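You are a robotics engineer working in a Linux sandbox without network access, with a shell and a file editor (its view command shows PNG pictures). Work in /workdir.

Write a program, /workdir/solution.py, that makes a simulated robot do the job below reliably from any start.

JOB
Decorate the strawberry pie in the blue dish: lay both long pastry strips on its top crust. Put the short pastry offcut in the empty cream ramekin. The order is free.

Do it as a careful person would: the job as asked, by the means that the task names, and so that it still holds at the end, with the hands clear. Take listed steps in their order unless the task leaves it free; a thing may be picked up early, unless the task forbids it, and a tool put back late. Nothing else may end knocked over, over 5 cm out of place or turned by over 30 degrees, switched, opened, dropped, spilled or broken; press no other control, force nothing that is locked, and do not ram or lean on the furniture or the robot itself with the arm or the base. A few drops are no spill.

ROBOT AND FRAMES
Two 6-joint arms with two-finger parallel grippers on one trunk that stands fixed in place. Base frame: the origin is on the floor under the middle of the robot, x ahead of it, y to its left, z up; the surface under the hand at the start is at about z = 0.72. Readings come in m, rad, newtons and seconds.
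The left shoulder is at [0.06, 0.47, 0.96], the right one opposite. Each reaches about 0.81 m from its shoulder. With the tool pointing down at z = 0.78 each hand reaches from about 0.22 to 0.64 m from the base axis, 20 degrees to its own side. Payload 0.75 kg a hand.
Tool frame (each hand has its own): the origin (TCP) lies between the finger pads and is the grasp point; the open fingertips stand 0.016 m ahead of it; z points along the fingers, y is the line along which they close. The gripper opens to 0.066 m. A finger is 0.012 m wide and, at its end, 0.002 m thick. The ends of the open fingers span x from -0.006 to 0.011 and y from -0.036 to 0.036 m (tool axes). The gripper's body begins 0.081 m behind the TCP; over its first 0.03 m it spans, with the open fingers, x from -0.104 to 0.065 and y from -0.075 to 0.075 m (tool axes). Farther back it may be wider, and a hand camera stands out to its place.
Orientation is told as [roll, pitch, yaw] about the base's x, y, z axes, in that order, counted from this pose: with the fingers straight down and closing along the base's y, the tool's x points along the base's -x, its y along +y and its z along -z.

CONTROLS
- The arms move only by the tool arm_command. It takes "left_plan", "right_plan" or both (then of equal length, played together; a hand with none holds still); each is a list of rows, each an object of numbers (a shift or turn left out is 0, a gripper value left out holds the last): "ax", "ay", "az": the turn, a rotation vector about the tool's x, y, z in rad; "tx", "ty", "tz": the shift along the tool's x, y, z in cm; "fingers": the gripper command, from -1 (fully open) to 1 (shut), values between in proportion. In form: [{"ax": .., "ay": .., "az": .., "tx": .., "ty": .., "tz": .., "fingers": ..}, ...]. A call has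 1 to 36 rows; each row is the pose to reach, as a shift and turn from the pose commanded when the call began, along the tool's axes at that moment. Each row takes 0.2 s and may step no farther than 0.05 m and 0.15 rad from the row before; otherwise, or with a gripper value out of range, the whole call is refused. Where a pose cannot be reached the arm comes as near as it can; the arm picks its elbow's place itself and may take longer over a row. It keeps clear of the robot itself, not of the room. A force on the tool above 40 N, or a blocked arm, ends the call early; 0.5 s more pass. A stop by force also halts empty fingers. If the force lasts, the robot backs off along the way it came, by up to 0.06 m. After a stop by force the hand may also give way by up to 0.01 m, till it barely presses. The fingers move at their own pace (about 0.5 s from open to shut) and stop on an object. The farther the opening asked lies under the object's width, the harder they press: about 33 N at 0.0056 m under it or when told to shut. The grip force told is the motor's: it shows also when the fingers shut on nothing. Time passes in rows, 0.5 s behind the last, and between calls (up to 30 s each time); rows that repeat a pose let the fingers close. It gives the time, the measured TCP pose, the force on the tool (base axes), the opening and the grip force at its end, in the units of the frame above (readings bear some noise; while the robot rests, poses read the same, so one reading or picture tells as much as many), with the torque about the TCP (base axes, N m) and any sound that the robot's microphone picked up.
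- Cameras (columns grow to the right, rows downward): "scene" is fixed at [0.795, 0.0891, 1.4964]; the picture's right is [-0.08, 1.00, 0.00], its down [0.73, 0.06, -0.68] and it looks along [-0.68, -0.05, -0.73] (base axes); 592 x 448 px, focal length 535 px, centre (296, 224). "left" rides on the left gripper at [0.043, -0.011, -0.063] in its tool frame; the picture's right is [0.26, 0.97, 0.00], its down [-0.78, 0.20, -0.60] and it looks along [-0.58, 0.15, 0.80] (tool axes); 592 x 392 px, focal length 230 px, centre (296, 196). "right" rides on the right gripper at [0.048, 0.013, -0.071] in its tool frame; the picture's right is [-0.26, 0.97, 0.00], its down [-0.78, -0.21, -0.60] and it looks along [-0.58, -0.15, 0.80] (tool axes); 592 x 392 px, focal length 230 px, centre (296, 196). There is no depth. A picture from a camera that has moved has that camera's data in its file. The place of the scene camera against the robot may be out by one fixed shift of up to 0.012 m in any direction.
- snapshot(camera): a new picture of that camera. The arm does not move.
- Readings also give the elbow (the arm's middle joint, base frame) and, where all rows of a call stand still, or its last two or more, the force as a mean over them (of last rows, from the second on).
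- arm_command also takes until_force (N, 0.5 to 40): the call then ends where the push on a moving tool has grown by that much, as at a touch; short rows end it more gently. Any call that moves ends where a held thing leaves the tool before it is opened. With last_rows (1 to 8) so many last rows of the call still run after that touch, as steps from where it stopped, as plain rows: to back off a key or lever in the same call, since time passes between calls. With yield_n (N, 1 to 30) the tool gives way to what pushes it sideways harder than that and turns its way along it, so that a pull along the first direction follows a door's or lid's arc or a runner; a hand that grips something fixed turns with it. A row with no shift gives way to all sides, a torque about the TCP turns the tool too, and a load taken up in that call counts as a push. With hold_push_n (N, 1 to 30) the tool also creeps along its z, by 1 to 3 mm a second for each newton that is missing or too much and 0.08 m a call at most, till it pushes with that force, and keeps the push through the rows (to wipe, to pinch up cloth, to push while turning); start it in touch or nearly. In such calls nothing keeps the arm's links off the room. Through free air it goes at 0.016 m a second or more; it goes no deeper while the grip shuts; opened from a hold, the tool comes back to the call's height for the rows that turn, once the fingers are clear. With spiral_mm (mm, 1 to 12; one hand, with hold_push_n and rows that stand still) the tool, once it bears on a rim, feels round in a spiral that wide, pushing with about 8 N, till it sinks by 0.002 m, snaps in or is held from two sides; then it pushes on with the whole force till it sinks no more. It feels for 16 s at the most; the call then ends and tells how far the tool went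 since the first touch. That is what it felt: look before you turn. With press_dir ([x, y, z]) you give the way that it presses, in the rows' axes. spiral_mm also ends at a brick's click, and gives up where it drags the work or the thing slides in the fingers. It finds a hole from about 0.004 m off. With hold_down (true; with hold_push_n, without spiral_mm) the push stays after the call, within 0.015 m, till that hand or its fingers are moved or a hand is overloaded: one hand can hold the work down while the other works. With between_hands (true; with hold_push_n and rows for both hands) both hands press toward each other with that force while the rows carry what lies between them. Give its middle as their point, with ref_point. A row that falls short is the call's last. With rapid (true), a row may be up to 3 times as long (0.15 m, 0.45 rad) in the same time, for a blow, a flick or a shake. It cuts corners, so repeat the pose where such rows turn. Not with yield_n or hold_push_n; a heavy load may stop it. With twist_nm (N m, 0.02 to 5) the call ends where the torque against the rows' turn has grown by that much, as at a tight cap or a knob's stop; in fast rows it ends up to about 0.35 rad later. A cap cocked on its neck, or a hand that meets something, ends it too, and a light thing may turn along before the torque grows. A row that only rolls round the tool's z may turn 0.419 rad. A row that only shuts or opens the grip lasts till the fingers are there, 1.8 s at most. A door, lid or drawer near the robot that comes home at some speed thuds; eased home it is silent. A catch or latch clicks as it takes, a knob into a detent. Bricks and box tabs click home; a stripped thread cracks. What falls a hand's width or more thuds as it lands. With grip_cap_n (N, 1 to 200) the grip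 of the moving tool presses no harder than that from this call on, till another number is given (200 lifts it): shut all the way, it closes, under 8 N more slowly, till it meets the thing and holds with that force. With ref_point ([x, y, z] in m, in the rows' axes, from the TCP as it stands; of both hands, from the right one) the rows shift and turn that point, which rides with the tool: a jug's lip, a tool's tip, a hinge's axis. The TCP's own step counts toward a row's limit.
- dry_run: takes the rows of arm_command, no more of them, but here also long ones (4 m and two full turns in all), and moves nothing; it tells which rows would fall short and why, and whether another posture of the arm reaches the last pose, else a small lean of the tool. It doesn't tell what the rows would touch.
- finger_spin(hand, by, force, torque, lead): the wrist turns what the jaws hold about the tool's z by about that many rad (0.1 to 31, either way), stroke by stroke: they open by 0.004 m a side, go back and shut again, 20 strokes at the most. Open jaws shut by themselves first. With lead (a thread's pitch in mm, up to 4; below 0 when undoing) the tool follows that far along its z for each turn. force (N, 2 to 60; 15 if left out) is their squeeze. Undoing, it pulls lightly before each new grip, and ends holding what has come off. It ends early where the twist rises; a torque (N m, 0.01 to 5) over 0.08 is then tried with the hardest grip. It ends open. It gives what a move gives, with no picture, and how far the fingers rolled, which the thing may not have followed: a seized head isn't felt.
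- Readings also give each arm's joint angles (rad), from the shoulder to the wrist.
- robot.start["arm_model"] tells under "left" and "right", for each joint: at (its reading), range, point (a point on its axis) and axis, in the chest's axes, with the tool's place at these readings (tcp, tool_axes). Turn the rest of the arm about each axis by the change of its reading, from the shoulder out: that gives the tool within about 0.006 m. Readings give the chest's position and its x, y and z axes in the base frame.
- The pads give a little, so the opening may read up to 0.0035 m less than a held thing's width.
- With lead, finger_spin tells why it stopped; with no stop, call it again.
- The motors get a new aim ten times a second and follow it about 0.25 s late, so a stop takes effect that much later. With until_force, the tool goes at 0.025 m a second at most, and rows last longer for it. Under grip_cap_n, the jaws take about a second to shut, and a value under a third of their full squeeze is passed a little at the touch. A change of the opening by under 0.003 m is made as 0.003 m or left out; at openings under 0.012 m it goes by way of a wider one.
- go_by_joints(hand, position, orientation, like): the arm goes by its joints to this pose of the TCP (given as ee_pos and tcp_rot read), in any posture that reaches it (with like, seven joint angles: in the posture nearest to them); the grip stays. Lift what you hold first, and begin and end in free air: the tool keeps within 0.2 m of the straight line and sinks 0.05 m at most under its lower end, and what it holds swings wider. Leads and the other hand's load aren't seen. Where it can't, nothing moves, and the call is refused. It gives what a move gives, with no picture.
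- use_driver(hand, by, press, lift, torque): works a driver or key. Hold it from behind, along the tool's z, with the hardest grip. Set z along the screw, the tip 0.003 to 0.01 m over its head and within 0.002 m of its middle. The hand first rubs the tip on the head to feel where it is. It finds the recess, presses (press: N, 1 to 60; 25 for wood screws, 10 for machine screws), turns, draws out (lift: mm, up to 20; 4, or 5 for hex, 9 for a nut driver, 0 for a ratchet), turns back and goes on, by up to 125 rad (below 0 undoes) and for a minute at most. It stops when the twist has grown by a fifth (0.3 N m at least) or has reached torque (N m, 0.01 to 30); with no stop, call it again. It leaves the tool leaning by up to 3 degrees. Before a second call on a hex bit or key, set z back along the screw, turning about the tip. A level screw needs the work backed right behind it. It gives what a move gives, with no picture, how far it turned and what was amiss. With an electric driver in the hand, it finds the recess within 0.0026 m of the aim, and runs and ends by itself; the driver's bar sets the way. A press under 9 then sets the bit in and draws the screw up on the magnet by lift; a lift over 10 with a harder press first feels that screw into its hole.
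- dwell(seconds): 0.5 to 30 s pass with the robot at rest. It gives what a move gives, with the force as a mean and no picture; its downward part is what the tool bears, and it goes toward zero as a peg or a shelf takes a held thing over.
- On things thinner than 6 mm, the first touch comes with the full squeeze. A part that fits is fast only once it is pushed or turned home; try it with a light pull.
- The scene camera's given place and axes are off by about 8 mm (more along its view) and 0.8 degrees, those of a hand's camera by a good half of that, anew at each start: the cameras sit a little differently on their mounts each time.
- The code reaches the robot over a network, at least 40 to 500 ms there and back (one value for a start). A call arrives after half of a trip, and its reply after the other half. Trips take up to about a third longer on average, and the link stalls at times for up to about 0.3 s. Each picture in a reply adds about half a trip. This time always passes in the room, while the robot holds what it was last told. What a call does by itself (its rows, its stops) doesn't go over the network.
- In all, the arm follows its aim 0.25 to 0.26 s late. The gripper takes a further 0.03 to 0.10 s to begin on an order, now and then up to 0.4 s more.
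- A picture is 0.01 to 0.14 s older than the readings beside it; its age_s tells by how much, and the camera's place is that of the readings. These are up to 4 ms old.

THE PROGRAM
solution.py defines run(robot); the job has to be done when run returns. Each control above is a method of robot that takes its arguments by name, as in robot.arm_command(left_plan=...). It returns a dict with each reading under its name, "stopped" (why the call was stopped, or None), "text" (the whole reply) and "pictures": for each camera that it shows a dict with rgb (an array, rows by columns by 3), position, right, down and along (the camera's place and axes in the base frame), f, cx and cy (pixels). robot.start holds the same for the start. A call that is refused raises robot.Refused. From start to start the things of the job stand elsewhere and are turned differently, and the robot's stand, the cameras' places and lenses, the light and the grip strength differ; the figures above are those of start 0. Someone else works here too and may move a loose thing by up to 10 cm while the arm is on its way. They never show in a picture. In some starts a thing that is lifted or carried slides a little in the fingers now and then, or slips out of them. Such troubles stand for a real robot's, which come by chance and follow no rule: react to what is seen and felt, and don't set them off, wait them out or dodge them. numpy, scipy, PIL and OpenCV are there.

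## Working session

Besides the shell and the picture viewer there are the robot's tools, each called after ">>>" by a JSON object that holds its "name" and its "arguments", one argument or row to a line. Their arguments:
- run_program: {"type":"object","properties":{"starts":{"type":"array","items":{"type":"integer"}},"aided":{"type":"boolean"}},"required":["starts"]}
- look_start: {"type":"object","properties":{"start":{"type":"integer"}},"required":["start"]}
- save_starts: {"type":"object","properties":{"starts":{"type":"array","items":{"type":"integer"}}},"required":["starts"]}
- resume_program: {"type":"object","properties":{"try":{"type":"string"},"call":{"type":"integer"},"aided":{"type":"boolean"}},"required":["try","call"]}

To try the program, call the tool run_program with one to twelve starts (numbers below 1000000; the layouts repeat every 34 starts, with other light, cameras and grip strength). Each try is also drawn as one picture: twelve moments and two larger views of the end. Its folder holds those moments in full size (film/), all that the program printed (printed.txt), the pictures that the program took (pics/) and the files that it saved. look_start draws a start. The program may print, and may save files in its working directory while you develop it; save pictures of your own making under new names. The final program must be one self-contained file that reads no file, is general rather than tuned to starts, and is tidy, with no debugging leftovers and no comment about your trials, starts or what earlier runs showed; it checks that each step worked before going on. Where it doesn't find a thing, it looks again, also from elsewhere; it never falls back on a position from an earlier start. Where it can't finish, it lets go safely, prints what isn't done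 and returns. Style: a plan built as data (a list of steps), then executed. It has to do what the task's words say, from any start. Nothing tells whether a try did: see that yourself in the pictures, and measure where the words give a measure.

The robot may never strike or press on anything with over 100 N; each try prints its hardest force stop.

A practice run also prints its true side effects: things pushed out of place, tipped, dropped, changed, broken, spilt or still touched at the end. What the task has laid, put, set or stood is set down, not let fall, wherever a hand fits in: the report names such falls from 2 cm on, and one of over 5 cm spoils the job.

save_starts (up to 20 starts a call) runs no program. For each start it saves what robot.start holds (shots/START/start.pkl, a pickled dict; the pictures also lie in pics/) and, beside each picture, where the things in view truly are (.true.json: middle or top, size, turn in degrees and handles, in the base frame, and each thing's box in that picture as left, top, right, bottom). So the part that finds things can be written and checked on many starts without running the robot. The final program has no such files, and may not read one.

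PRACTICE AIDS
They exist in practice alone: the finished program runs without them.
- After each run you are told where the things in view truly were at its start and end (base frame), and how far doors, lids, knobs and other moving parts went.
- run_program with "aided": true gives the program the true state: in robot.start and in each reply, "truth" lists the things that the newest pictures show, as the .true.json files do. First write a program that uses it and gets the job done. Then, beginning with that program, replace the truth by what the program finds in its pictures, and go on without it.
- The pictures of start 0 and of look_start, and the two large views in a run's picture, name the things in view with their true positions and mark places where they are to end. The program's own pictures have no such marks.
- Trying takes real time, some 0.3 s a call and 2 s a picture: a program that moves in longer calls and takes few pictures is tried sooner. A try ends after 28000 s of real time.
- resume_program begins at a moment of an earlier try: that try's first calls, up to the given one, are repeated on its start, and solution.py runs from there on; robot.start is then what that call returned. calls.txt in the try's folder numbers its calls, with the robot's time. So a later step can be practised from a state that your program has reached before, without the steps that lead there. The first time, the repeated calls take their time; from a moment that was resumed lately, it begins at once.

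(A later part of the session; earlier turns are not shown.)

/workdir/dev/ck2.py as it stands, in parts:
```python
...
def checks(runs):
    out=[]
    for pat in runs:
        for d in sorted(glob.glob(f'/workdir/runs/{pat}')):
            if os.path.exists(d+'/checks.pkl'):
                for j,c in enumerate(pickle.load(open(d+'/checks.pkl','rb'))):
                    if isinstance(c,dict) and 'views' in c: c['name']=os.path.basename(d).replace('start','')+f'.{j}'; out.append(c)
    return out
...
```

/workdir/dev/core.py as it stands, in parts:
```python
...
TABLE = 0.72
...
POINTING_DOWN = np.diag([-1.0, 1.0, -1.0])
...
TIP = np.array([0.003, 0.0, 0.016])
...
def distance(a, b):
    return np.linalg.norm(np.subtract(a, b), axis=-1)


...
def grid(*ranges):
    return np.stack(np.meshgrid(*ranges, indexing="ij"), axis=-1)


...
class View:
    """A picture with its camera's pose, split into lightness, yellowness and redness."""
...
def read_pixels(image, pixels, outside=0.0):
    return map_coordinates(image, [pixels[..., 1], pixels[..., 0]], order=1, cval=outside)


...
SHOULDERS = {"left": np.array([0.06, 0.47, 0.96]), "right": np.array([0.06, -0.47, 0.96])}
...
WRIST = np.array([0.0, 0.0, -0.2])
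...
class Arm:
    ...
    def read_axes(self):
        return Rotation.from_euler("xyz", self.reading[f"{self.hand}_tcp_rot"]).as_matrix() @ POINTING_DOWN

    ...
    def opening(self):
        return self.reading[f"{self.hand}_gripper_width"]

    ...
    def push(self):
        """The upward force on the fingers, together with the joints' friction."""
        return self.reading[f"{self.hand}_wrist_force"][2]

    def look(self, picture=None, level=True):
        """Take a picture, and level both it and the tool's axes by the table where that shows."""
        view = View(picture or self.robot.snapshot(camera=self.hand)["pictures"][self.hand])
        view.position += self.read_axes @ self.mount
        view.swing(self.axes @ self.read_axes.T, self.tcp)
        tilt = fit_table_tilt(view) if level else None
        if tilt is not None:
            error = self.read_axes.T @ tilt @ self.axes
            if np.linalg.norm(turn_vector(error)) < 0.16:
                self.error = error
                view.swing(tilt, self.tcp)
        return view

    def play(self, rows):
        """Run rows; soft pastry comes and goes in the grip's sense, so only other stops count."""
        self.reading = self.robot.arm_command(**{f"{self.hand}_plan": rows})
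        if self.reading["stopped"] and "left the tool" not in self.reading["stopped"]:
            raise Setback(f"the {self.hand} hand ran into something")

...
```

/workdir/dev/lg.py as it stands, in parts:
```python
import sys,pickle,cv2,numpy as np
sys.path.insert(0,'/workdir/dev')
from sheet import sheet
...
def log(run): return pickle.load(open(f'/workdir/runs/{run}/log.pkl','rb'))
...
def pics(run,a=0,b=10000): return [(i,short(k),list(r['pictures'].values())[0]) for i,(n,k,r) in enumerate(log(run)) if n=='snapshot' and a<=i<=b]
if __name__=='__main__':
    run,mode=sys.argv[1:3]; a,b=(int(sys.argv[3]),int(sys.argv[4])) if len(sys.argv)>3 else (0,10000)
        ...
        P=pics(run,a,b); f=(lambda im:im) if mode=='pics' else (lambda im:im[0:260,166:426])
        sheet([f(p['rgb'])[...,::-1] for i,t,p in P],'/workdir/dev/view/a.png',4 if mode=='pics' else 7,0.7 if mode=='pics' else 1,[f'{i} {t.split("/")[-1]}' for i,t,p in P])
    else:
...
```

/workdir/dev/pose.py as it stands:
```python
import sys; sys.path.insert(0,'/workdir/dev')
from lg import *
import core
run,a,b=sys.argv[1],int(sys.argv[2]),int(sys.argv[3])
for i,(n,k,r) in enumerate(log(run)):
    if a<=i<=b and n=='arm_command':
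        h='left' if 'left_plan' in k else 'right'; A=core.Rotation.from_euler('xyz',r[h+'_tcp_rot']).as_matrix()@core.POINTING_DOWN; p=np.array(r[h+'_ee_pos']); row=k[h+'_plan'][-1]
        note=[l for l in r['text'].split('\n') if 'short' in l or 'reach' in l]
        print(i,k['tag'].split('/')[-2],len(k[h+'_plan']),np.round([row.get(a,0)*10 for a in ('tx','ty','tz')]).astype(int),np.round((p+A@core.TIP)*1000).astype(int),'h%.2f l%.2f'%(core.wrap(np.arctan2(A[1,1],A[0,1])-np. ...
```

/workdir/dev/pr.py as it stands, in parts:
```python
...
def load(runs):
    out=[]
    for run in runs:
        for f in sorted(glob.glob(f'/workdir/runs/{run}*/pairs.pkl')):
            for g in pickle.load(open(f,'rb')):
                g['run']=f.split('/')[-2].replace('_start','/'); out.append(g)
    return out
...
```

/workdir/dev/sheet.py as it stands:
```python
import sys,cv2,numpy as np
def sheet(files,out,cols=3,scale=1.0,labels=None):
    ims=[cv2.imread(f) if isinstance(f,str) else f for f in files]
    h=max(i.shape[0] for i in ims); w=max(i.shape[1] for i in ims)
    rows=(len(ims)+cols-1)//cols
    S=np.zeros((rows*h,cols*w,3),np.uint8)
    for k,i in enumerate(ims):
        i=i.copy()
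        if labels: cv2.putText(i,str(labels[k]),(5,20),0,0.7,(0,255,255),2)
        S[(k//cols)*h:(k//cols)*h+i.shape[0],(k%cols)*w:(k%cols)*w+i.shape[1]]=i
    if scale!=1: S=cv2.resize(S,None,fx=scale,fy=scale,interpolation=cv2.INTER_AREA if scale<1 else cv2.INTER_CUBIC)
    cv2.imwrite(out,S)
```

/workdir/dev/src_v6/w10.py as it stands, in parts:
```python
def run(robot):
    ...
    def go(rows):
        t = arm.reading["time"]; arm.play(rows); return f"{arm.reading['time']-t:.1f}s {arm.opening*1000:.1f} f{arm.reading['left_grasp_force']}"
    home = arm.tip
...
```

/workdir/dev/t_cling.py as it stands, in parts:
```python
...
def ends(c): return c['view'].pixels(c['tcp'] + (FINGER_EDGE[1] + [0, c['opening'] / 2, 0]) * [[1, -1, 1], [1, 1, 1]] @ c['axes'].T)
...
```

>>> {"name": "run_program", "arguments": {
  "starts": [26,27,32,33,36,42,38,40,47,51],
  "aided": true
}}

```text
start 26: the program ran to its end; ended at 475 s after 333 calls; force stops 0; side effects: none; picture: runs/065_start26/film.png
truly, at the start (base frame, m): pastry offcut middle [0.379, 0.03, 0.722]; ramekin middle [0.378, -0.146, 0.743], turned -64.0 degrees; pastry strip middle [0.349, 0.128, 0.722]; strawberry pie middle [0.372, 0.437, 0.753]; pastry strip middle [0.449, 0.135, 0.722]; pie dish middle [0.372, 0.434, 0.751], turned 0.0 degrees; baking sheet middle [0.39, 0.43, 0.729], turned 0.0 degrees
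truly, at the end (base frame, m): pastry offcut middle [0.408, -0.163, 0.742]; ramekin middle [0.378, -0.146, 0.743], turned -63.0 degrees; pastry strip middle [0.348, 0.414, 0.78]; strawberry pie middle [0.372, 0.437, 0.753]; pastry strip middle [0.405, 0.449, 0.778]; pie dish middle [0.372, 0.434, 0.751], turned 0.0 degrees; baking sheet middle [0.39, 0.43, 0.729], turned 0.0 degrees; dough ball middle [0.555, -0.568, 0.753]; pastry board middle [0.55, -0.57, 0.728], turned -88.0 degrees; glass measuring jug middle [0.8, 0.05, 0.779], turned -90.0 degrees
o39R l6 15.3 >10.7 >r H34 f43:0 Setback: the offcut does not show at the ramekin.
s46L @14 16.6 >12.4 >p H61 f68^6:0 ok
s36L @14 13.2 >9.9 >p H42 f65^14:0 ok
Setback: the offcut is not where it was.
Setback: the offcut is not where it was.
Setback: the offcut is not where it was.
Setback: the offcut is not where it was.
Setback: the offcut is not where it was.
Not done: 1 of 1 offcut(s) not placed at the ramekin.
calls 334 real 860

start 27: the program ran to its end; ended at 221 s after 161 calls; force stops 0; side effects: none; picture: runs/065_start27/film.png
truly, at the start (base frame, m): pastry offcut middle [0.379, -0.07, 0.722]; ramekin middle [0.274, -0.216, 0.743], turned -7.0 degrees; pastry strip middle [0.349, 0.028, 0.722]; strawberry pie middle [0.372, 0.337, 0.753]; pastry strip middle [0.449, 0.035, 0.722]; pie dish middle [0.372, 0.334, 0.751], turned 0.0 degrees; baking sheet middle [0.39, 0.33, 0.729], turned 0.0 degrees
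truly, at the end (base frame, m): pastry offcut middle [0.272, -0.219, 0.73]; ramekin middle [0.273, -0.217, 0.743], turned -7.0 degrees; pastry strip middle [0.351, 0.318, 0.781]; strawberry pie middle [0.372, 0.337, 0.753]; pastry strip middle [0.403, 0.352, 0.777]; pie dish middle [0.372, 0.334, 0.751], turned 0.0 degrees; baking sheet middle [0.39, 0.33, 0.729], turned 0.0 degrees
o35R 14.9 >11.1 >r H37 f37:0 ok
s42L @14 16.9 >12.7! >11.2 >p H58 f110^5:0 ok
s32L @14 13.4 >10.0! >6.7 >p H42 f63^14:0 ok
calls 162 real 645

start 32: the program ran to its end; ended at 228 s after 183 calls; force stops 0; side effects: none; picture: runs/065_start32/film.png
truly, at the start (base frame, m): pastry offcut middle [0.379, -0.02, 0.722]; ramekin middle [0.263, -0.229, 0.743], turned -124.0 degrees; pastry strip middle [0.349, 0.078, 0.722]; strawberry pie middle [0.372, 0.387, 0.753]; pastry strip middle [0.449, 0.085, 0.722]; pie dish middle [0.372, 0.384, 0.751], turned 0.0 degrees; baking sheet middle [0.39, 0.38, 0.729], turned 0.0 degrees
truly, at the end (base frame, m): pastry offcut middle [0.267, -0.227, 0.73]; ramekin middle [0.263, -0.229, 0.743], turned -124.0 degrees; pastry strip middle [0.352, 0.362, 0.782]; strawberry pie middle [0.372, 0.387, 0.753]; pastry strip middle [0.398, 0.399, 0.778]; pie dish middle [0.372, 0.384, 0.751], turned 0.0 degrees; baking sheet middle [0.39, 0.38, 0.729], turned 0.0 degrees
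o38R 14.7 >11.0! >8.5 >r H37 gone:0 ok
s45L @14 17.0 >12.7! >11.0 >p H65 f76^6:0 ok
s34L @14 13.9 >10.4! >7.3! >5.0 >p H40 f62^14:0 ok
calls 184 real 618

start 33: the program ran to its end; ended at 182 s after 148 calls; force stops 0; side effects: none; picture: runs/065_start33/film.png
truly, at the start (base frame, m): pastry offcut middle [0.379, -0.07, 0.722]; ramekin middle [0.393, -0.28, 0.743], turned -176.0 degrees; pastry strip middle [0.349, 0.028, 0.722]; strawberry pie middle [0.372, 0.337, 0.753]; pastry strip middle [0.449, 0.035, 0.722]; pie dish middle [0.372, 0.334, 0.751], turned 0.0 degrees; baking sheet middle [0.39, 0.33, 0.729], turned 0.0 degrees
truly, at the end (base frame, m): pastry offcut middle [0.392, -0.284, 0.73]; ramekin middle [0.393, -0.28, 0.743], turned -175.0 degrees; pastry strip middle [0.351, 0.322, 0.78]; strawberry pie middle [0.372, 0.337, 0.753]; pastry strip middle [0.411, 0.344, 0.779]; pie dish middle [0.372, 0.334, 0.751], turned 0.0 degrees; baking sheet middle [0.39, 0.33, 0.729], turned 0.0 degrees
o40R 14.5 >10.8 >r H34 f36:20 ok
s47L l4 16.4 >11.9 >p H51 f54^11:0 ok
s37L @14 13.3 >10.0 >p H42 f63^13:0 ok
calls 149 real 448

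start 36: the program ran to its end; ended at 299 s after 277 calls; force stops 0; side effects: none; picture: runs/065_start36/film.png
truly, at the start (base frame, m): pastry offcut middle [0.379, -0.07, 0.722]; ramekin middle [0.354, -0.291, 0.743], turned -179.0 degrees; pastry strip middle [0.349, 0.028, 0.722]; strawberry pie middle [0.372, 0.337, 0.753]; pastry strip middle [0.449, 0.035, 0.722]; pie dish middle [0.372, 0.334, 0.751], turned 0.0 degrees; baking sheet middle [0.39, 0.33, 0.729], turned 0.0 degrees
truly, at the end (base frame, m): pastry offcut middle [0.357, -0.307, 0.73]; ramekin middle [0.342, -0.297, 0.743], turned -177.0 degrees; pastry strip middle [0.404, 0.341, 0.781]; strawberry pie middle [0.372, 0.337, 0.753]; pastry strip middle [0.349, 0.315, 0.779]; pie dish middle [0.372, 0.334, 0.751], turned 0.0 degrees; baking sheet middle [0.39, 0.33, 0.729], turned 0.0 degrees
o37R 14.6 >10.9! >9.9 >r H33 H80:0 w f43:0 ok
s34L @14 13.3 >10.0 >p H43 f60^15:0 ok
s44L l4 16.6 >12.0 f60^15:0 Setback: the strip did not come up.
s42L 13.9 >10.4 gone:0 Setback: the strip did not come up.
s42L 15.9 >11.9 gone:5 Setback: the strip did not come up.
s40L 13.6 >10.2 >p H59 f62^10:0 ok
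calls 278 real 663

start 42: the program ran to its end; ended at 535 s after 374 calls; force stops 0; side effects: none; picture: runs/065_start42/film.png
truly, at the start (base frame, m): pastry offcut middle [0.289, -0.388, 0.722]; ramekin middle [0.242, -0.154, 0.743], turned 97.0 degrees; pastry strip middle [0.337, -0.298, 0.722]; strawberry pie middle [0.572, -0.095, 0.753]; pastry strip middle [0.413, -0.364, 0.722]; pie dish middle [0.57, -0.097, 0.751], turned -45.0 degrees; baking sheet middle [0.58, -0.113, 0.729], turned -45.0 degrees
truly, at the end (base frame, m): pastry offcut middle [0.243, -0.172, 0.731]; ramekin middle [0.248, -0.157, 0.743], turned 93.0 degrees; pastry strip middle [0.337, -0.298, 0.722]; strawberry pie middle [0.572, -0.095, 0.753]; pastry strip middle [0.519, -0.16, 0.778]; pie dish middle [0.57, -0.097, 0.751], turned -45.0 degrees; baking sheet middle [0.58, -0.113, 0.729], turned -45.0 degrees
o32R 14.2 >10.6! >9.1 >r H35 f46:0 ok
s43R @-14 16.8 >12.5 >p gone gone:307 Setback: the strip does not show at the pie.
Setback: the strip is not where it was.
s47R 7.3 >5.0! >p H351 gone:0 ok
Setback: the strip is not where it was.
Setback: the offcut is not where it was.
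Setback: the offcut is not where it was.
Setback: the offcut is not where it was.
Setback: the offcut is not where it was.
Setback: the strip is not where it was.
Setback: the offcut is not where it was.
Setback: the strip is not where it was.
Setback: the offcut is not where it was.
Setback: the strip is not where it was.
Setback: the strip is not where it was.
Setback: the strip is not where it was.
Setback: the strip is not where it was.
Setback: the strip is not where it was.
Not done: 1 of 1 offcut(s) not placed at the ramekin.
Not done: 1 of 2 strip(s) not placed at the pie.
calls 375 real 1001

start 38: the program ran to its end; ended at 110 s after 101 calls; force stops 0; side effects: none; picture: runs/065_start38/film.png
truly, at the start (base frame, m): pastry offcut middle [0.671, 0.077, 0.722]; ramekin middle [0.615, -0.098, 0.743], turned 6.0 degrees; pastry strip middle [0.581, 0.125, 0.722]; strawberry pie middle [0.378, 0.36, 0.753]; pastry strip middle [0.646, 0.201, 0.722]; pie dish middle [0.38, 0.358, 0.751], turned 45.0 degrees; baking sheet middle [0.396, 0.368, 0.729], turned 45.0 degrees
truly, at the end (base frame, m): pastry offcut middle [0.671, 0.077, 0.722]; ramekin middle [0.615, -0.098, 0.743], turned 6.0 degrees; pastry strip middle [0.332, 0.365, 0.777]; strawberry pie middle [0.378, 0.36, 0.753]; pastry strip middle [0.392, 0.345, 0.779]; pie dish middle [0.38, 0.358, 0.751], turned 45.0 degrees; baking sheet middle [0.396, 0.368, 0.729], turned 45.0 degrees
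s65L l24 17.2 >11.2 >p H43 f56^10:0 ok
s58L l16 13.4 >8.7! >5.0! >p H47 f64^9:0 ok
Not done: 1 of 1 offcut(s) not placed at the ramekin.
calls 102 real 613

start 40: the program ran to its end; ended at 215 s after 200 calls; force stops 0; side effects: none; picture: runs/065_start40/film.png
truly, at the start (base frame, m): pastry offcut middle [0.671, 0.077, 0.722]; ramekin middle [0.684, -0.159, 0.743], turned 76.0 degrees; pastry strip middle [0.581, 0.125, 0.722]; strawberry pie middle [0.378, 0.36, 0.753]; pastry strip middle [0.646, 0.201, 0.722]; pie dish middle [0.38, 0.358, 0.751], turned 45.0 degrees; baking sheet middle [0.396, 0.368, 0.729], turned 45.0 degrees
truly, at the end (base frame, m): pastry offcut middle [0.679, -0.169, 0.732]; ramekin middle [0.669, -0.168, 0.743], turned 78.0 degrees; pastry strip middle [0.365, 0.336, 0.783]; strawberry pie middle [0.378, 0.36, 0.753]; pastry strip middle [0.408, 0.356, 0.779]; pie dish middle [0.38, 0.358, 0.751], turned 45.0 degrees; baking sheet middle [0.396, 0.368, 0.729], turned 45.0 degrees
s64L l24 16.6 >10.8! >7.8 >p H41 f49^11:0 ok
s57L l16 13.3 >8.6 >p H33 f48^15:0 ok
o66L l46 14.2 >6.8! >t H37 f29:0 o41R l20 12.7 >8.3 >r H33 f33:0 ok
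calls 201 real 600

start 47: the program ran to its end; ended at 371 s after 319 calls; force stops 1, the hardest at 40 N; side effects: none; picture: runs/065_start47/film.png
truly, at the start (base frame, m): pastry offcut middle [0.671, 0.077, 0.722]; ramekin middle [0.647, -0.142, 0.743], turned -91.0 degrees; pastry strip middle [0.581, 0.126, 0.722]; strawberry pie middle [0.378, 0.36, 0.753]; pastry strip middle [0.646, 0.201, 0.722]; pie dish middle [0.38, 0.358, 0.751], turned 45.0 degrees; baking sheet middle [0.396, 0.368, 0.729], turned 45.0 degrees
truly, at the end (base frame, m): pastry offcut middle [0.396, 0.011, 0.723]; ramekin middle [0.642, -0.147, 0.743], turned -88.0 degrees; pastry strip middle [0.366, 0.335, 0.783]; strawberry pie middle [0.378, 0.36, 0.753]; pastry strip middle [0.401, 0.383, 0.78]; pie dish middle [0.38, 0.358, 0.751], turned 45.0 degrees; baking sheet middle [0.396, 0.368, 0.729], turned 45.0 degrees
s65L l24 17.4 >11.3 >p H41 f48^12:0 ok
s58L l16 13.4 >8.7 >p H32 f46^16:0 ok
o67L l46 13.9 >6.7 >t H35 f34:0   STOP 153 ['straddle', 'lower', 'play'] stopped in row 1 (right hand): the force on the tool passed its limit at 40 N (the readings are from after the stop); the commanded pose is now the measured one
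Setback: the right hand ran into something.
o43R l24 12.4 >8.0 gone:329 Setback: the offcut did not come up.
o42R l18 13.9 >9.0 gone:181 Setback: the offcut did not come up.
o42R l16 10.8 >6.9! >5.9 >r gone gone:0 Setback: the offcut does not show at the ramekin.
Setback: the offcut is not where it was.
Setback: the offcut is not where it was.
Not done: 1 of 1 offcut(s) not placed at the ramekin.
calls 320 real 721

start 51: the program ran to its end; ended at 165 s after 143 calls; force stops 0; side effects: none; picture: runs/065_start51/film.png
truly, at the start (base frame, m): pastry offcut middle [0.671, 0.077, 0.722]; ramekin middle [0.57, -0.103, 0.743], turned -26.0 degrees; pastry strip middle [0.581, 0.125, 0.722]; strawberry pie middle [0.378, 0.36, 0.753]; pastry strip middle [0.646, 0.201, 0.722]; pie dish middle [0.38, 0.358, 0.751], turned 45.0 degrees; baking sheet middle [0.396, 0.368, 0.729], turned 45.0 degrees
truly, at the end (base frame, m): pastry offcut middle [0.671, 0.077, 0.722]; ramekin middle [0.57, -0.103, 0.743], turned -26.0 degrees; pastry strip middle [0.358, 0.336, 0.782]; strawberry pie middle [0.378, 0.36, 0.753]; pastry strip middle [0.449, 0.394, 0.779]; pie dish middle [0.38, 0.358, 0.751], turned 45.0 degrees; baking sheet middle [0.396, 0.368, 0.729], turned 45.0 degrees
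s65L l24 16.9 >11.0 >p H41 H103:0 w H120:9 w f60^9:0 ok
s58L l16 13.0 >8.4 >p H28 f45^14:0 ok
Not done: 1 of 1 offcut(s) not placed at the ramekin.
calls 144 real 825
```

```bash
cd /workdir && cat > dev/ck3.py <<'E'
import sys,glob,os; sys.path.insert(0,'/workdir/dev')
from lg import *
def checks(runs):
    out=[]
    for pat in runs:
        for d in sorted(glob.glob(f'/workdir/runs/{pat}')):
            if os.path.exists(d+'/checks.pkl'):
                for j,c in enumerate(pickle.load(open(d+'/checks.pkl','rb'))):
                    if isinstance(c,dict) and 'rgbs' in c: c['name']=os.path.basename(d).replace('start','')+f'.{j}'; out.append(c)
    return out
def show(C):
    ims,labs=[],[]
    for c in C:
        for i,rgb in enumerate((c['rgbs']*2)[:2]):
            im=rgb[...,::-1].copy()
            if i:
                for z in np.split(c['zone'],2): cv2.polylines(im,[cv2.convexHull(z.astype(np.int32))],True,(0,255,0),1)
            ims.append(im[20:220,176:416]); labs.append(f"{c['name'][1:]} {c['state']} {c['score']:.0f}" if i==0 else '')
    sheet(ims,'/workdir/dev/view/a.png',6,1,labs)
if __name__=='__main__':
    show([c for c in checks(sys.argv[1:]) if c['score']>4 or c['state'][:1]=='H' or int('0'+c['state'][1:4].split('^')[0].strip('one'))>90])
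E
python3 dev/ck3.py '065_*'
```

```text
(no output)
```

View /workdir/dev/view/a.png

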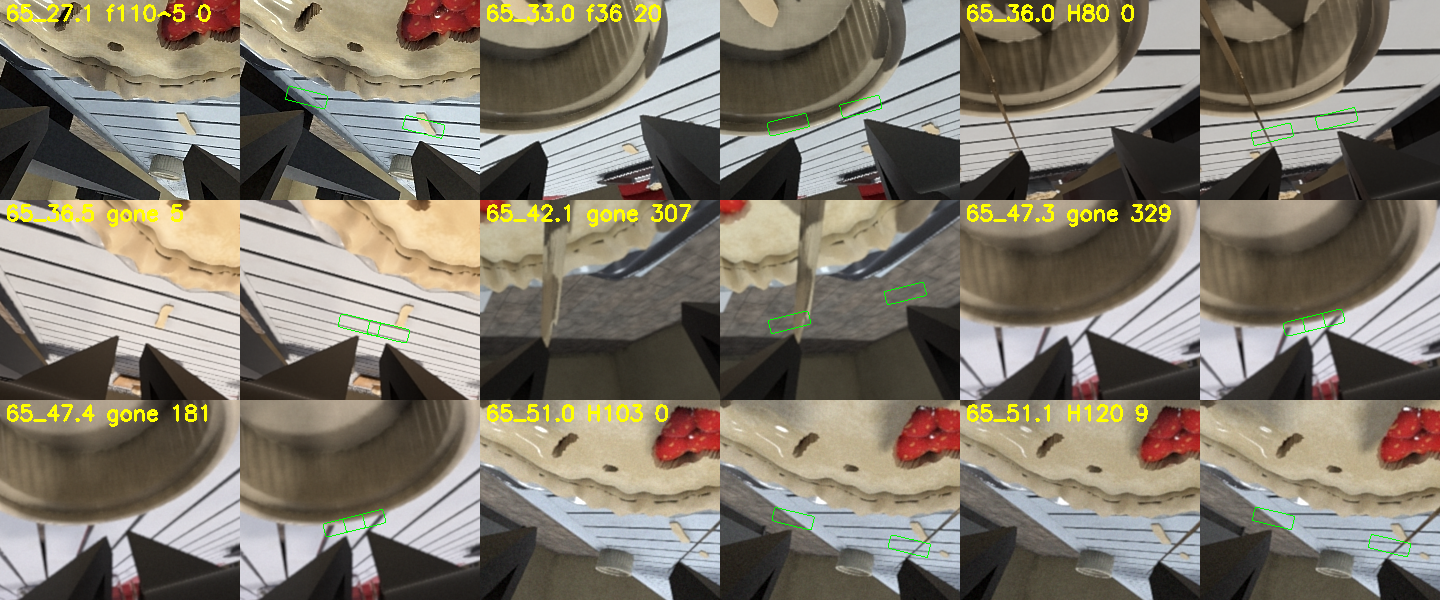

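```bash
cd /workdir && cat > dev/t5.py <<'E'
import sys; sys.path.insert(0,'/workdir/dev')
from ck3 import *
from core import *
def mk(rgb): return View(dict(rgb=rgb,position=[0,0,0],right=[1,0,0],down=[0,1,0],along=[0,0,1],f=230,cx=296,cy=196))
def zone(c,lo,hi,half=20):
    z=c['zone'].reshape(2,41,14,2); n=z[0,0,1]-z[0,0,0]; a=z[0,1,0]-z[0,0,0]; ends=z[:,20,0]-5*n
    return (ends[:,None,None]+grid(np.arange(-half,half+1),np.arange(lo,hi))@[a,n]).reshape(-1,2)
def change(a,b):
    A,B=(np.log(cv2.GaussianBlur(e.astype(np.float32),(0,0),0.8)+25) for e in(a,b)); B+=np.median(A-B,axis=(0,1)); sq=np.ones((3,3))
    f=lambda A,B:np.maximum(A-cv2.dilate(B,sq),cv2.erode(B,sq)-A).max(axis=2)
    return np.maximum(f(A,B),f(B,A))
if __name__=='__main__':
  ims,labs=[],[]
  for c in checks(sys.argv[1:]):
    if len(c['rgbs'])<2: continue
    ch=change(*c['rgbs']); out=[]
    for lo,hi in((1,5),(3,7),(5,12),(12,19)):
        v=read_pixels(ch,zone(c,lo,hi,30)); out.append([(v>t).sum() for t in(0.04,0.1)])
    out=np.array(out)
    if out[2:].sum()>0 or c['state'][0]=='H' or out[1,0]>0:
        print(c['name'],c['state'],out.tolist())
        im=np.dstack([np.clip(ch*1500,0,255)]*3).astype(np.uint8)
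        for z in np.split(zone(c,5,19,30),2): cv2.polylines(im,[cv2.convexHull(z.astype(np.int32))],True,(0,255,0),1)
        ims.append(im[60:200,176:416]); labs.append(c['name'][1:]+c['state'])
  sheet(ims,'/workdir/dev/view/a.png',6,1,labs)
E
python3 dev/t5.py '065_*'
```

```text
065_26.0 f43 [[75, 42], [18, 3], [11, 2], [19, 11]]
065_26.1 f68^6 [[24, 12], [0, 0], [0, 0], [1, 0]]
065_26.2 f65^14 [[43, 29], [2, 0], [0, 0], [1, 0]]
065_27.0 f37 [[44, 4], [21, 1], [41, 4], [19, 0]]
065_27.1 f110^5 [[40, 0], [37, 0], [28, 0], [10, 0]]
065_27.2 f63^14 [[7, 0], [11, 2], [35, 3], [11, 2]]
065_32.1 f76^6 [[4, 0], [0, 0], [1, 0], [9, 2]]
065_32.2 f62^14 [[0, 0], [3, 0], [16, 2], [0, 0]]
065_33.0 f36 [[0, 0], [2, 0], [75, 2], [137, 12]]
065_33.1 f54^11 [[124, 71], [128, 36], [112, 4], [29, 0]]
065_33.2 f63^13 [[37, 21], [17, 9], [13, 6], [0, 0]]
065_36.0 H80 [[30, 21], [29, 25], [53, 42], [56, 42]]
065_36.1 f43 [[4, 0], [1, 0], [0, 0], [9, 0]]
065_36.2 f60^15 [[17, 9], [0, 0], [1, 0], [0, 0]]
065_38.0 f56^10 [[15, 10], [2, 0], [0, 0], [7, 0]]
065_38.1 f64^9 [[27, 13], [0, 0], [6, 0], [1, 0]]
065_40.1 f48^15 [[33, 0], [50, 0], [85, 0], [109, 14]]
065_40.2 f29 [[0, 0], [3, 0], [5, 0], [3, 0]]
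065_40.3 f33 [[82, 9], [52, 0], [114, 10], [201, 49]]
065_42.0 f46 [[52, 0], [48, 0], [115, 0], [149, 0]]
065_42.1 gone [[98, 65], [94, 60], [185, 139], [221, 131]]
065_47.0 f48^12 [[15, 3], [9, 0], [19, 0], [13, 0]]
065_47.1 f46^16 [[2, 0], [1, 0], [2, 0], [2, 0]]
065_47.2 f34 [[0, 0], [0, 0], [3, 0], [0, 0]]
065_47.5 gone [[97, 64], [30, 8], [12, 0], [2, 0]]
065_51.0 H103 [[62, 41], [49, 36], [73, 51], [68, 51]]
065_51.1 H120 [[43, 31], [37, 31], [72, 57], [86, 70]]
065_51.2 f60^9 [[14, 0], [4, 0], [9, 0], [41, 2]]
065_51.3 f45^14 [[40, 15], [18, 0], [42, 0], [73, 6]]
```

View /workdir/dev/view/a.png

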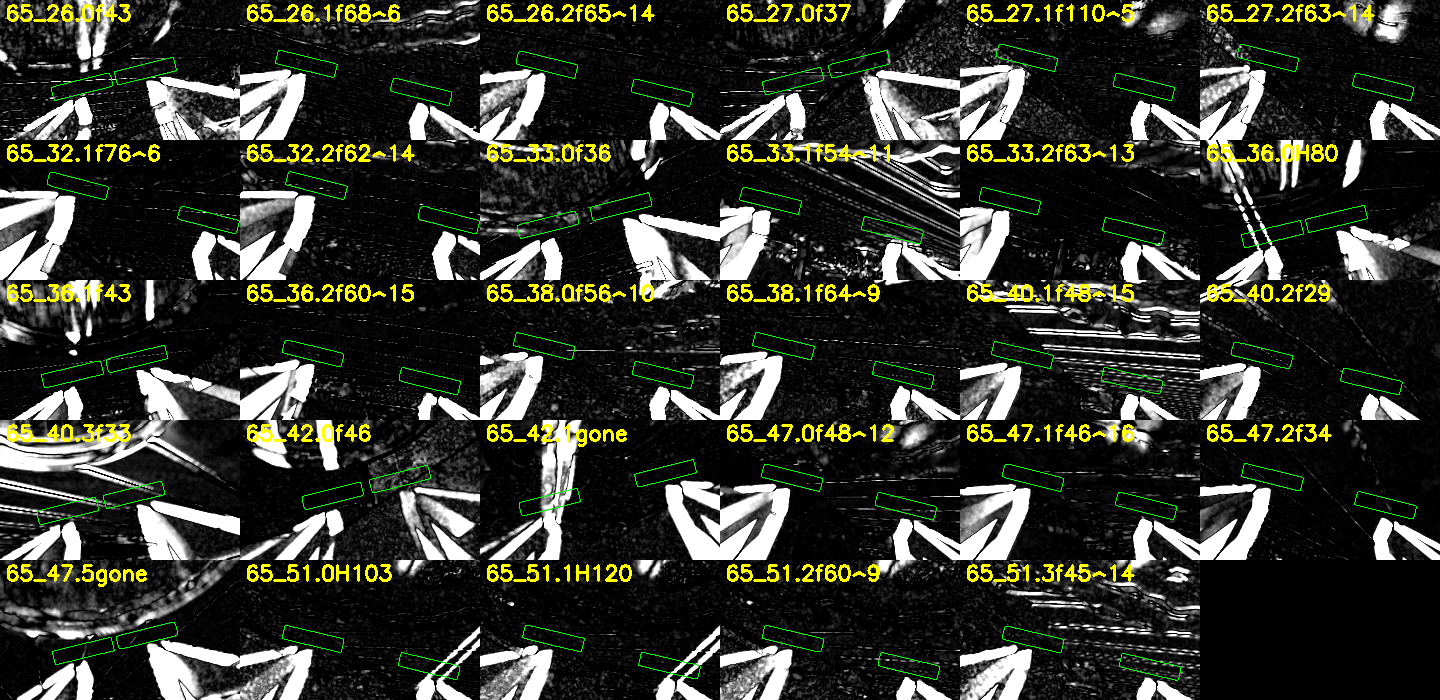

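```bash
cd /workdir && python3 dev/lg.py 065_start26 all 28 56 | grep -v "strip \[" | cut -c1-170; python3 - <<'E'
import sys; sys.path.insert(0,'/workdir/dev')
from lg import *
P=pics('065_start26',20,62)+[p for p in pics('065_start26',160,334) if 'hover' in p[1]][:4]
sheet([p['rgb'][...,::-1] for i,t,p in P],'/workdir/dev/view/a.png',4,0.6,[f'{i} {t.split("/")[-1]}' for i,t,p in P])
E
```

```text
28 move/play r 1 [-1.3  5.3  7.4] t 35.5 [0.3807, -0.1398, 0.8021] F [-8.3, -8.6, 0.6] 0.0111 
29 move/play r 1 [2.7 1.  7.7] t 36.4 [0.38, -0.1399, 0.796] F [-9.6, -10.1, 3.3] 0.0111 
30 lay_in_goal/line_up offcut [0.381, -0.144, 0.777] top 0.78 sides [30.  7.]
31 <lambda>/_state offcut [0.381, -0.144, 0.777] top 0.78 sides [30.  6.]
32 lower/play r 1 [4.  1.6 9.6] t 38.1 [0.379, -0.1395, 0.7889] F [2.5, 1.2, 5.5] 0.0111 
33 lower/play r 1 [4.  0.9 9.6] t 39.1 [0.3766, -0.1409, 0.7795] F [2.4, 1.1, 5.5] 0.0111 
34 lower/play r 1 [ 2.6 -0.4  9.8] t 40.0 [0.3754, -0.1423, 0.7685] F [2.6, 1.1, 5.5] 0.0111 
35 lower/play r 1 [ 1.4 -0.9  9.9] t 41.0 [0.3743, -0.1428, 0.7578] F [-3.3, -2.6, 4.9] 0.0111 
36 lower/play r 1 [ 0.2 -1.4  5.7] t 42.0 [0.3728, -0.1445, 0.751] F [-8.6, -7.3, 5.8] 0.0111 
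37 lower/play r 1 [-1.8 -2.   2.1] t 42.9 [0.3753, -0.1431, 0.7489] F [-10.2, -8.9, 5.5] 0.0111 
38 set_opening/play r 2 [0 0 0] t 44.2 [0.3755, -0.1426, 0.7481] F [-9.2, -7.5, 5.4] 0.0281 
39 move/play r 5 [ -5.    1.  -43.7] t 46.1 [0.3736, -0.1463, 0.7759] F [2.3, 3.4, -8.2] 0.0281 
40 move/play r 2 [ -5.6  -0.5 -15.8] t 47.3 [0.3787, -0.1426, 0.7947] F [12.7, 10.6, -5.8] 0.0281 
41 sway/play r 21 [-0.6  0.1 -5. ] t 52.2 [0.3792, -0.1429, 0.8063] F [8.5, 7.4, -1.4] 0.0281 
42 move/play r 11 [-7.8 12.1  0.5] t 55.2 [0.3696, -0.1278, 0.8152] F [-10.3, -4.3, 4.9] 0.0281 
43 move/play r 1 [8.7 0.6 2.1] t 56.2 [0.371, -0.1309, 0.8072] F [-12.5, -3.7, 4.2] 0.0281 
44 set_opening/play r 2 [0 0 0] t 57.5 [0.3711, -0.1312, 0.8068] F [-10.4, -4.5, 4.1] 0.0401 
45 pastry_at_fingers/pastry_at_fingers offcut [0.408, -0.163, 0.742] top 0.758 sides [39.  4.]
46 set_opening/play r 2 [0 0 0] t 59.2 [0.3715, -0.1311, 0.807] F [-6.1, -1.6, 4.4] 0.0281 
47 pastry_at_fingers/pastry_at_fingers offcut [0.408, -0.163, 0.742] top 0.758 sides [39.  4.]
48 move/play r 9 [  5.3   0.  -11.8] t 62.2 [0.3758, -0.1462, 0.8059] F [-7.3, -7.0, -0.5] 0.0281 
49 lay_in_goal/line_up offcut [0.408, -0.163, 0.742] top 0.758 sides [39.  4.]
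50 move/play r 2 [-3.4 -2.  12.2] t 63.8 [0.3788, -0.1421, 0.7989] F [-7.8, -9.8, 3.6] 0.0281 
51 lay_in_goal/line_up offcut [0.408, -0.163, 0.742] top 0.758 sides [39.  4.]
52 g/lay_in_goal offcut [0.408, -0.163, 0.742] top 0.758 sides [39.  4.]
53 move/play l 6 [-152.5  -28.5   -5.6] t 66.5 [0.4199, 0.372, 0.9945] F [-14.8, 3.5, -5.9] 0.066 
54 move/play r 3 [ -4.4   3.1 -67. ] t 67.9 [0.3732, -0.1456, 0.8457] F [0.1, 0.1, -8.4] 0.0281 
55 move/play r 1 [ -5.1  -2.1 -20.2] t 68.8 [0.3762, -0.1437, 0.8674] F [-0.1, 1.1, -9.0] 0.0281 
56 move/play r 8 [ -96.    80.3 -147.4] t 71.2 [0.3552, -0.042, 1.0436] F [-10.8, -19.4, -9.3] 0.066 
```

View /workdir/dev/view/a.png

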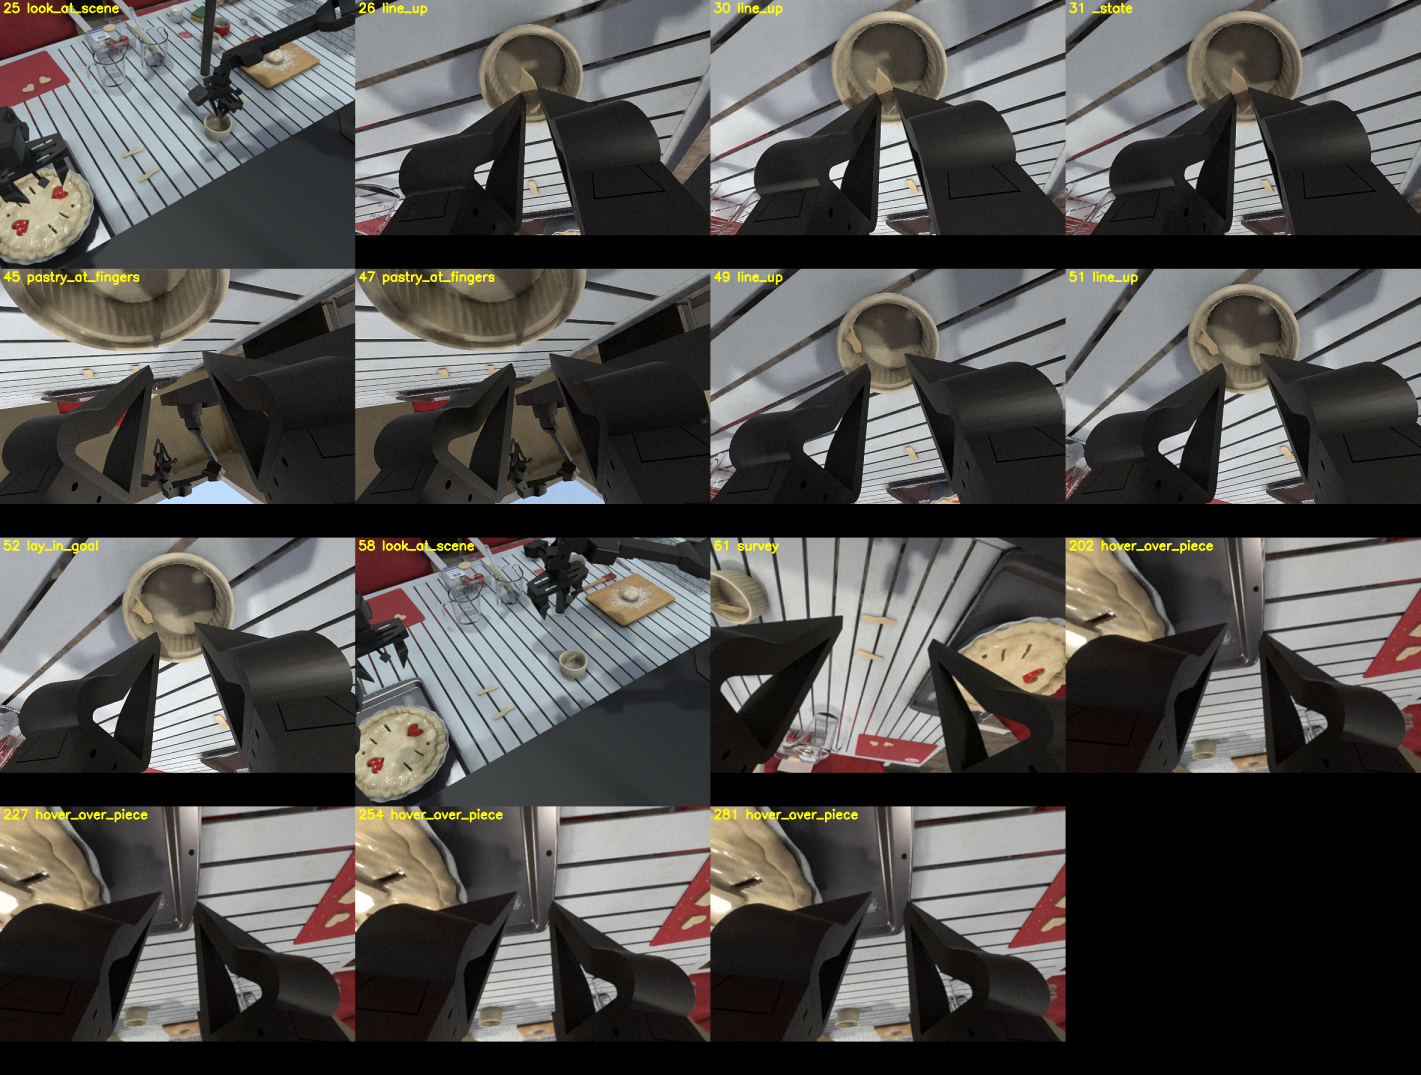

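```bash
cd /workdir && cat > dev/pin.py <<'E'
import sys,glob,os; sys.path.insert(0,'/workdir/dev')
from lg import *
from core import *
def pinches(run):
    L=log(run); out=[]
    for i,(n,k,r) in enumerate(L):
        if n=='arm_command' and k['tag'].split('/')[-2]=='swing':
            h='left' if 'left_plan' in k else 'right'; j=i-1
            while L[j][0]!='arm_command': j-=1
            q=L[j][2]; A=Rotation.from_euler('xyz',q[h+'_tcp_rot']).as_matrix()@POINTING_DOWN; tip=np.array(q[h+'_ee_pos'])+A@TIP
            s=j
            while not(L[s][0]=='snapshot' and L[s][1]['tag'].endswith('pinch/look_at_scene')): s-=1
            T=[t for t in L[s][2].get('truth',[]) if t['name'] in('pastry strip','pastry offcut')]
            t=min(T,key=lambda t:distance(t['centre'],tip)) if T else None
            cmd=[(1-L[m][1][h+'_plan'][0]['fingers'])*33 for m in range(s,i) if L[m][0]=='arm_command' and 'squeeze' in L[m][1]['tag'] and 'fingers' in L[m][1][h+'_plan'][0]]
            after=[u for u in L[i+1][2].get('truth',[]) if t and u['name']==t['name'] and u['centre'][2]<0.73 and distance(u['centre'],t['centre'])<0.07]
            low=[m for m in range(s-14,s) if L[m][0]=='arm_command' and 'lower' in L[m][1]['tag']]
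            out.append(dict(run=run,i=i,s=s,h=h,tip=tip,A=A,t=t,cmd=cmd,open=q[h+'_gripper_width'],gf=q[h+'_grasp_force'],missed=bool(after),after=after,R=distance(np.array(q[h+'_ee_pos'])+A@WRIST,SHOULDERS[h]),zlow=(np.array(L[low[-1]][2][h+'_ee_pos'])+A@TIP)[2],Fz=q[h+'_wrist_force'][2],Flow=L[low[-1]][2][h+'_wrist_force'][2]))
    return out
if __name__=='__main__':
  for pat in sys.argv[1:]:
    for d in sorted(glob.glob('/workdir/runs/'+pat)):
        for p in pinches(os.path.basename(d)):
            t=p['t']; off=(np.array(t['centre'])-p['tip'])@p['A'] if t else np.zeros(3)
            print(p['run'][1:].replace('start',''),p['i'],p['h'][0],t and t['name'][7],'MISS' if p['missed'] else 'ok  ','R%.0f'%(p['R']*1000),'lean %.0f side %.1f'%(np.degrees(np.arcsin(p['A'][2,0])),np.degrees(np.arcsin(p['A'][2,1]))),'z %.1f>%.1f'%((p['zlow']-TABLE)*1000,(p['tip'][2]-TABLE)*1000),'F %.0f>%.0f'%(p['Flow'],p['Fz']),np.round(p['cmd'],1),'%.1f'%(p['open']*1000),'off',np.round(off[:2]*1000))
E
python3 dev/pin.py '064_start27' '065_start36' '065_start47' '065_start33' '065_start27' 065_start32; python3 dev/pose.py 065_start47 146 154
```

```text
64_27 23 r o MISS R510 lean -3 side 2.5 z 3.3>3.2 F 12>8 [11.5] 11.7 off [-2. -3.]
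64_27 95 l s MISS R587 lean -4 side -1.4 z 0.9>1.1 F 10>5 [12.4] 13.0 off [12.  1.]
64_27 180 l s ok   R527 lean -3 side -2.1 z 0.7>0.8 F 14>8 [10.1  6.1  5.1] 3.9 off [6. 5.]
65_36 33 r o ok   R511 lean -3 side 1.1 z 2.7>2.7 F 6>4 [10.9  9.9] 10.0 off [ 3. -1.]
65_36 110 l s ok   R540 lean 1 side 4.2 z -0.8>-0.9 F 11>6 [10.] 10.0 off [16. -1.]
65_36 152 l s MISS R586 lean 0 side 3.3 z 0.1>-1.3 F 4>1 [12.] 11.8 off [12. -2.]
65_36 181 l s MISS R580 lean 3 side 1.3 z 4.5>2.8 F 4>2 [10.4] 10.0 off [ 9. -3.]
65_36 215 l s MISS R574 lean 3 side 2.0 z -1.0>-1.2 F 7>6 [11.9] 12.2 off [12. -2.]
65_36 249 l s ok   R560 lean 1 side 4.1 z -1.0>-0.9 F 9>3 [10.2] 10.0 off [ 2. -0.]
65_47 23 l s ok   R582 lean -24 side -1.1 z 3.8>3.9 F 12>8 [11.3] 11.5 off [15.  0.]
65_47 67 l s ok   R573 lean -17 side -1.2 z 2.6>2.7 F 12>7 [8.7] 8.8 off [6. 4.]
65_47 112 l o ok   R577 lean -47 side -1.9 z 5.9>6.2 F 5>-2 [6.7] 6.6 off [3. 2.]
65_47 178 r o MISS R577 lean -29 side -1.7 z 11.4>11.2 F 20>15 [8.] 9.1 off [19.  4.]
65_47 209 r o MISS R576 lean -21 side -2.4 z 8.9>8.6 F 14>10 [9.] 10.1 off [14.  5.]
65_47 256 r o MISS R563 lean -18 side -2.4 z 4.1>3.3 F 6>4 [6.9 5.9] 5.3 off [-12.  -3.]
65_33 26 r o ok   R515 lean -2 side 3.8 z 0.5>0.4 F 10>5 [10.8] 10.9 off [-7. -3.]
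65_33 76 l s ok   R575 lean -6 side 2.3 z 2.0>2.2 F 10>6 [11.9] 11.9 off [20.  3.]
65_33 121 l s ok   R536 lean -4 side 0.8 z 1.4>1.4 F 15>6 [10.] 10.2 off [23.  4.]
65_27 23 r o ok   R510 lean -3 side 2.3 z 3.3>3.2 F 9>6 [11.1] 10.9 off [-3. -3.]
65_27 78 l s ok   R581 lean -6 side 0.9 z 2.0>1.7 F 8>4 [12.7 11.2] 11.7 off [21.  2.]
65_27 133 l s ok   R534 lean -3 side -1.5 z 1.2>0.6 F 8>4 [10.   6.7] 6.2 off [13.  2.]
65_32 36 r o ok   R551 lean 1 side -2.4 z -2.9>-2.8 F 14>6 [11.   8.5] 8.0 off [-1.  4.]
65_32 92 l s ok   R558 lean -2 side -0.2 z 0.7>0.5 F 11>0 [12.7 11. ] 10.7 off [19.  1.]
65_32 155 l s ok   R496 lean -1 side -0.1 z 0.6>0.7 F 14>-0 [10.4  7.3  5. ] 4.8 off [12.  0.]
147 move 3 [-20  -9  39] [452  66 737] h1.71 l0.54 R587 [-22 -23   6]  
148 move 1 [0 6 2] [448  66 733] h1.71 l0.54 R586 [-12 -14   3]  
150 lower 1 [3 4 5] [446  66 733] h1.71 l0.54 R585 [-13 -15   5]  
151 lower 1 [3 0 5] [445  66 732] h1.72 l0.54 R586 [-7 -9  9]  
152 lower 1 [3 0 5] [446  67 732] h1.72 l0.54 R587 [-20 -26  15]  
153 lower 1 [3 0 5] [445  70 733] h1.72 l0.55 R588 [ 5  8 -2]  
154 move 8 [ -85 -194    0] [357 212 985] h0.02 l0.03 R458 [-10   9  -6]  
```

```bash
cd /workdir && python3 - <<'E'
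import sys; sys.path.insert(0,'/workdir/dev')
from pin import *
ims,labs=[],[]
for run in ('065_start36','065_start47','064_start27'):
    L=log(run)
    for p in pinches(run):
        if not p['missed'] and not(run.endswith('36') and p['i']>240): continue
        ix=[m for m in range(p['s']-25,p['s']) if L[m][0]=='snapshot' and L[m][1]['camera']!='scene'][-2:]
        for m in ix: ims.append(L[m][2]['pictures'][p['h']]['rgb'][0:240,176:416,::-1]); labs.append(f"{run[-2:]} {m} {'miss' if p['missed'] else 'ok'}")
sheet(ims,'/workdir/dev/view/a.png',6,1,labs)
E
python3 dev/lg.py 065_start36 all 138 153 | grep -v "offcut\|0.7[78]" | cut -c1-170
```

```text
138 move/play l 2 [-12.5  -0.9  22.6] t 148.3 [0.4504, 0.024, 0.7521] F [-18.8, 22.9, 4.2] 0.0259 
139 g/straddle strip [0.449, 0.035, 0.722] top 0.724 sides [62. 14.]
140 lower/play l 1 [-2.  -1.7  7.7] t 149.1 [0.448, 0.0228, 0.7457] F [-9.8, 12.8, 3.7] 0.0259 
141 lower/play l 1 [-0.9  0.2  3.9] t 149.9 [0.4479, 0.0224, 0.7398] F [-17.1, 21.5, 5.7] 0.0259 
142 lower/play l 1 [-0.7  0.3  2. ] t 150.7 [0.4497, 0.0202, 0.7369] F [-19.2, 24.1, 4.2] 0.0259 
143 lower/play l 1 [ 0.7 -1.2  1.9] t 151.4 [0.4498, 0.0199, 0.7365] F [6.0, -6.4, 3.7] 0.0259 
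144 lower/play l 1 [ 0.  -0.1  2. ] t 152.2 [0.45, 0.0196, 0.7361] F [-1.5, 2.7, 4.5] 0.0259 
145 straddle/play l 1 [-0.   0.3 -5. ] t 152.9 [0.4493, 0.0194, 0.7362] F [5.4, -5.8, 1.0] 0.0259 
146 pinch/look_at_scene strip [0.449, 0.035, 0.722] top 0.724 sides [62. 14.]
147 squeeze/play l 1 [0 0 0] t 153.8 [0.4491, 0.0195, 0.736] F [4.4, -4.6, 0.9] 0.0259 
148 squeeze/play l 1 [0 0 0] t 154.6 [0.4489, 0.0196, 0.7358] F [3.8, -4.4, 0.9] 0.0259 
149 squeeze/play l 1 [0 0 0] t 155.6 [0.4486, 0.0192, 0.7354] F [5.5, -5.5, 1.1] 0.0118 
150 squeeze/play l 1 [0 0 0] t 156.3 [0.4482, 0.02, 0.7348] F [9.4, -11.4, 1.2] 0.0118 
151 squeeze/play l 1 [0 0 0] t 157.1 [0.4481, 0.0201, 0.7347] F [10.7, -12.9, 1.0] 0.0118 
152 swing/play l 12 [ 290.7 -149.3 -113.2] t 160.0 [0.3403, 0.3298, 0.8345] F [11.7, -6.9, -4.3] 0.0118 
153 carry/look_at_scene strip [0.433, 0.035, 0.722] top 0.725 sides [63. 14.]
```

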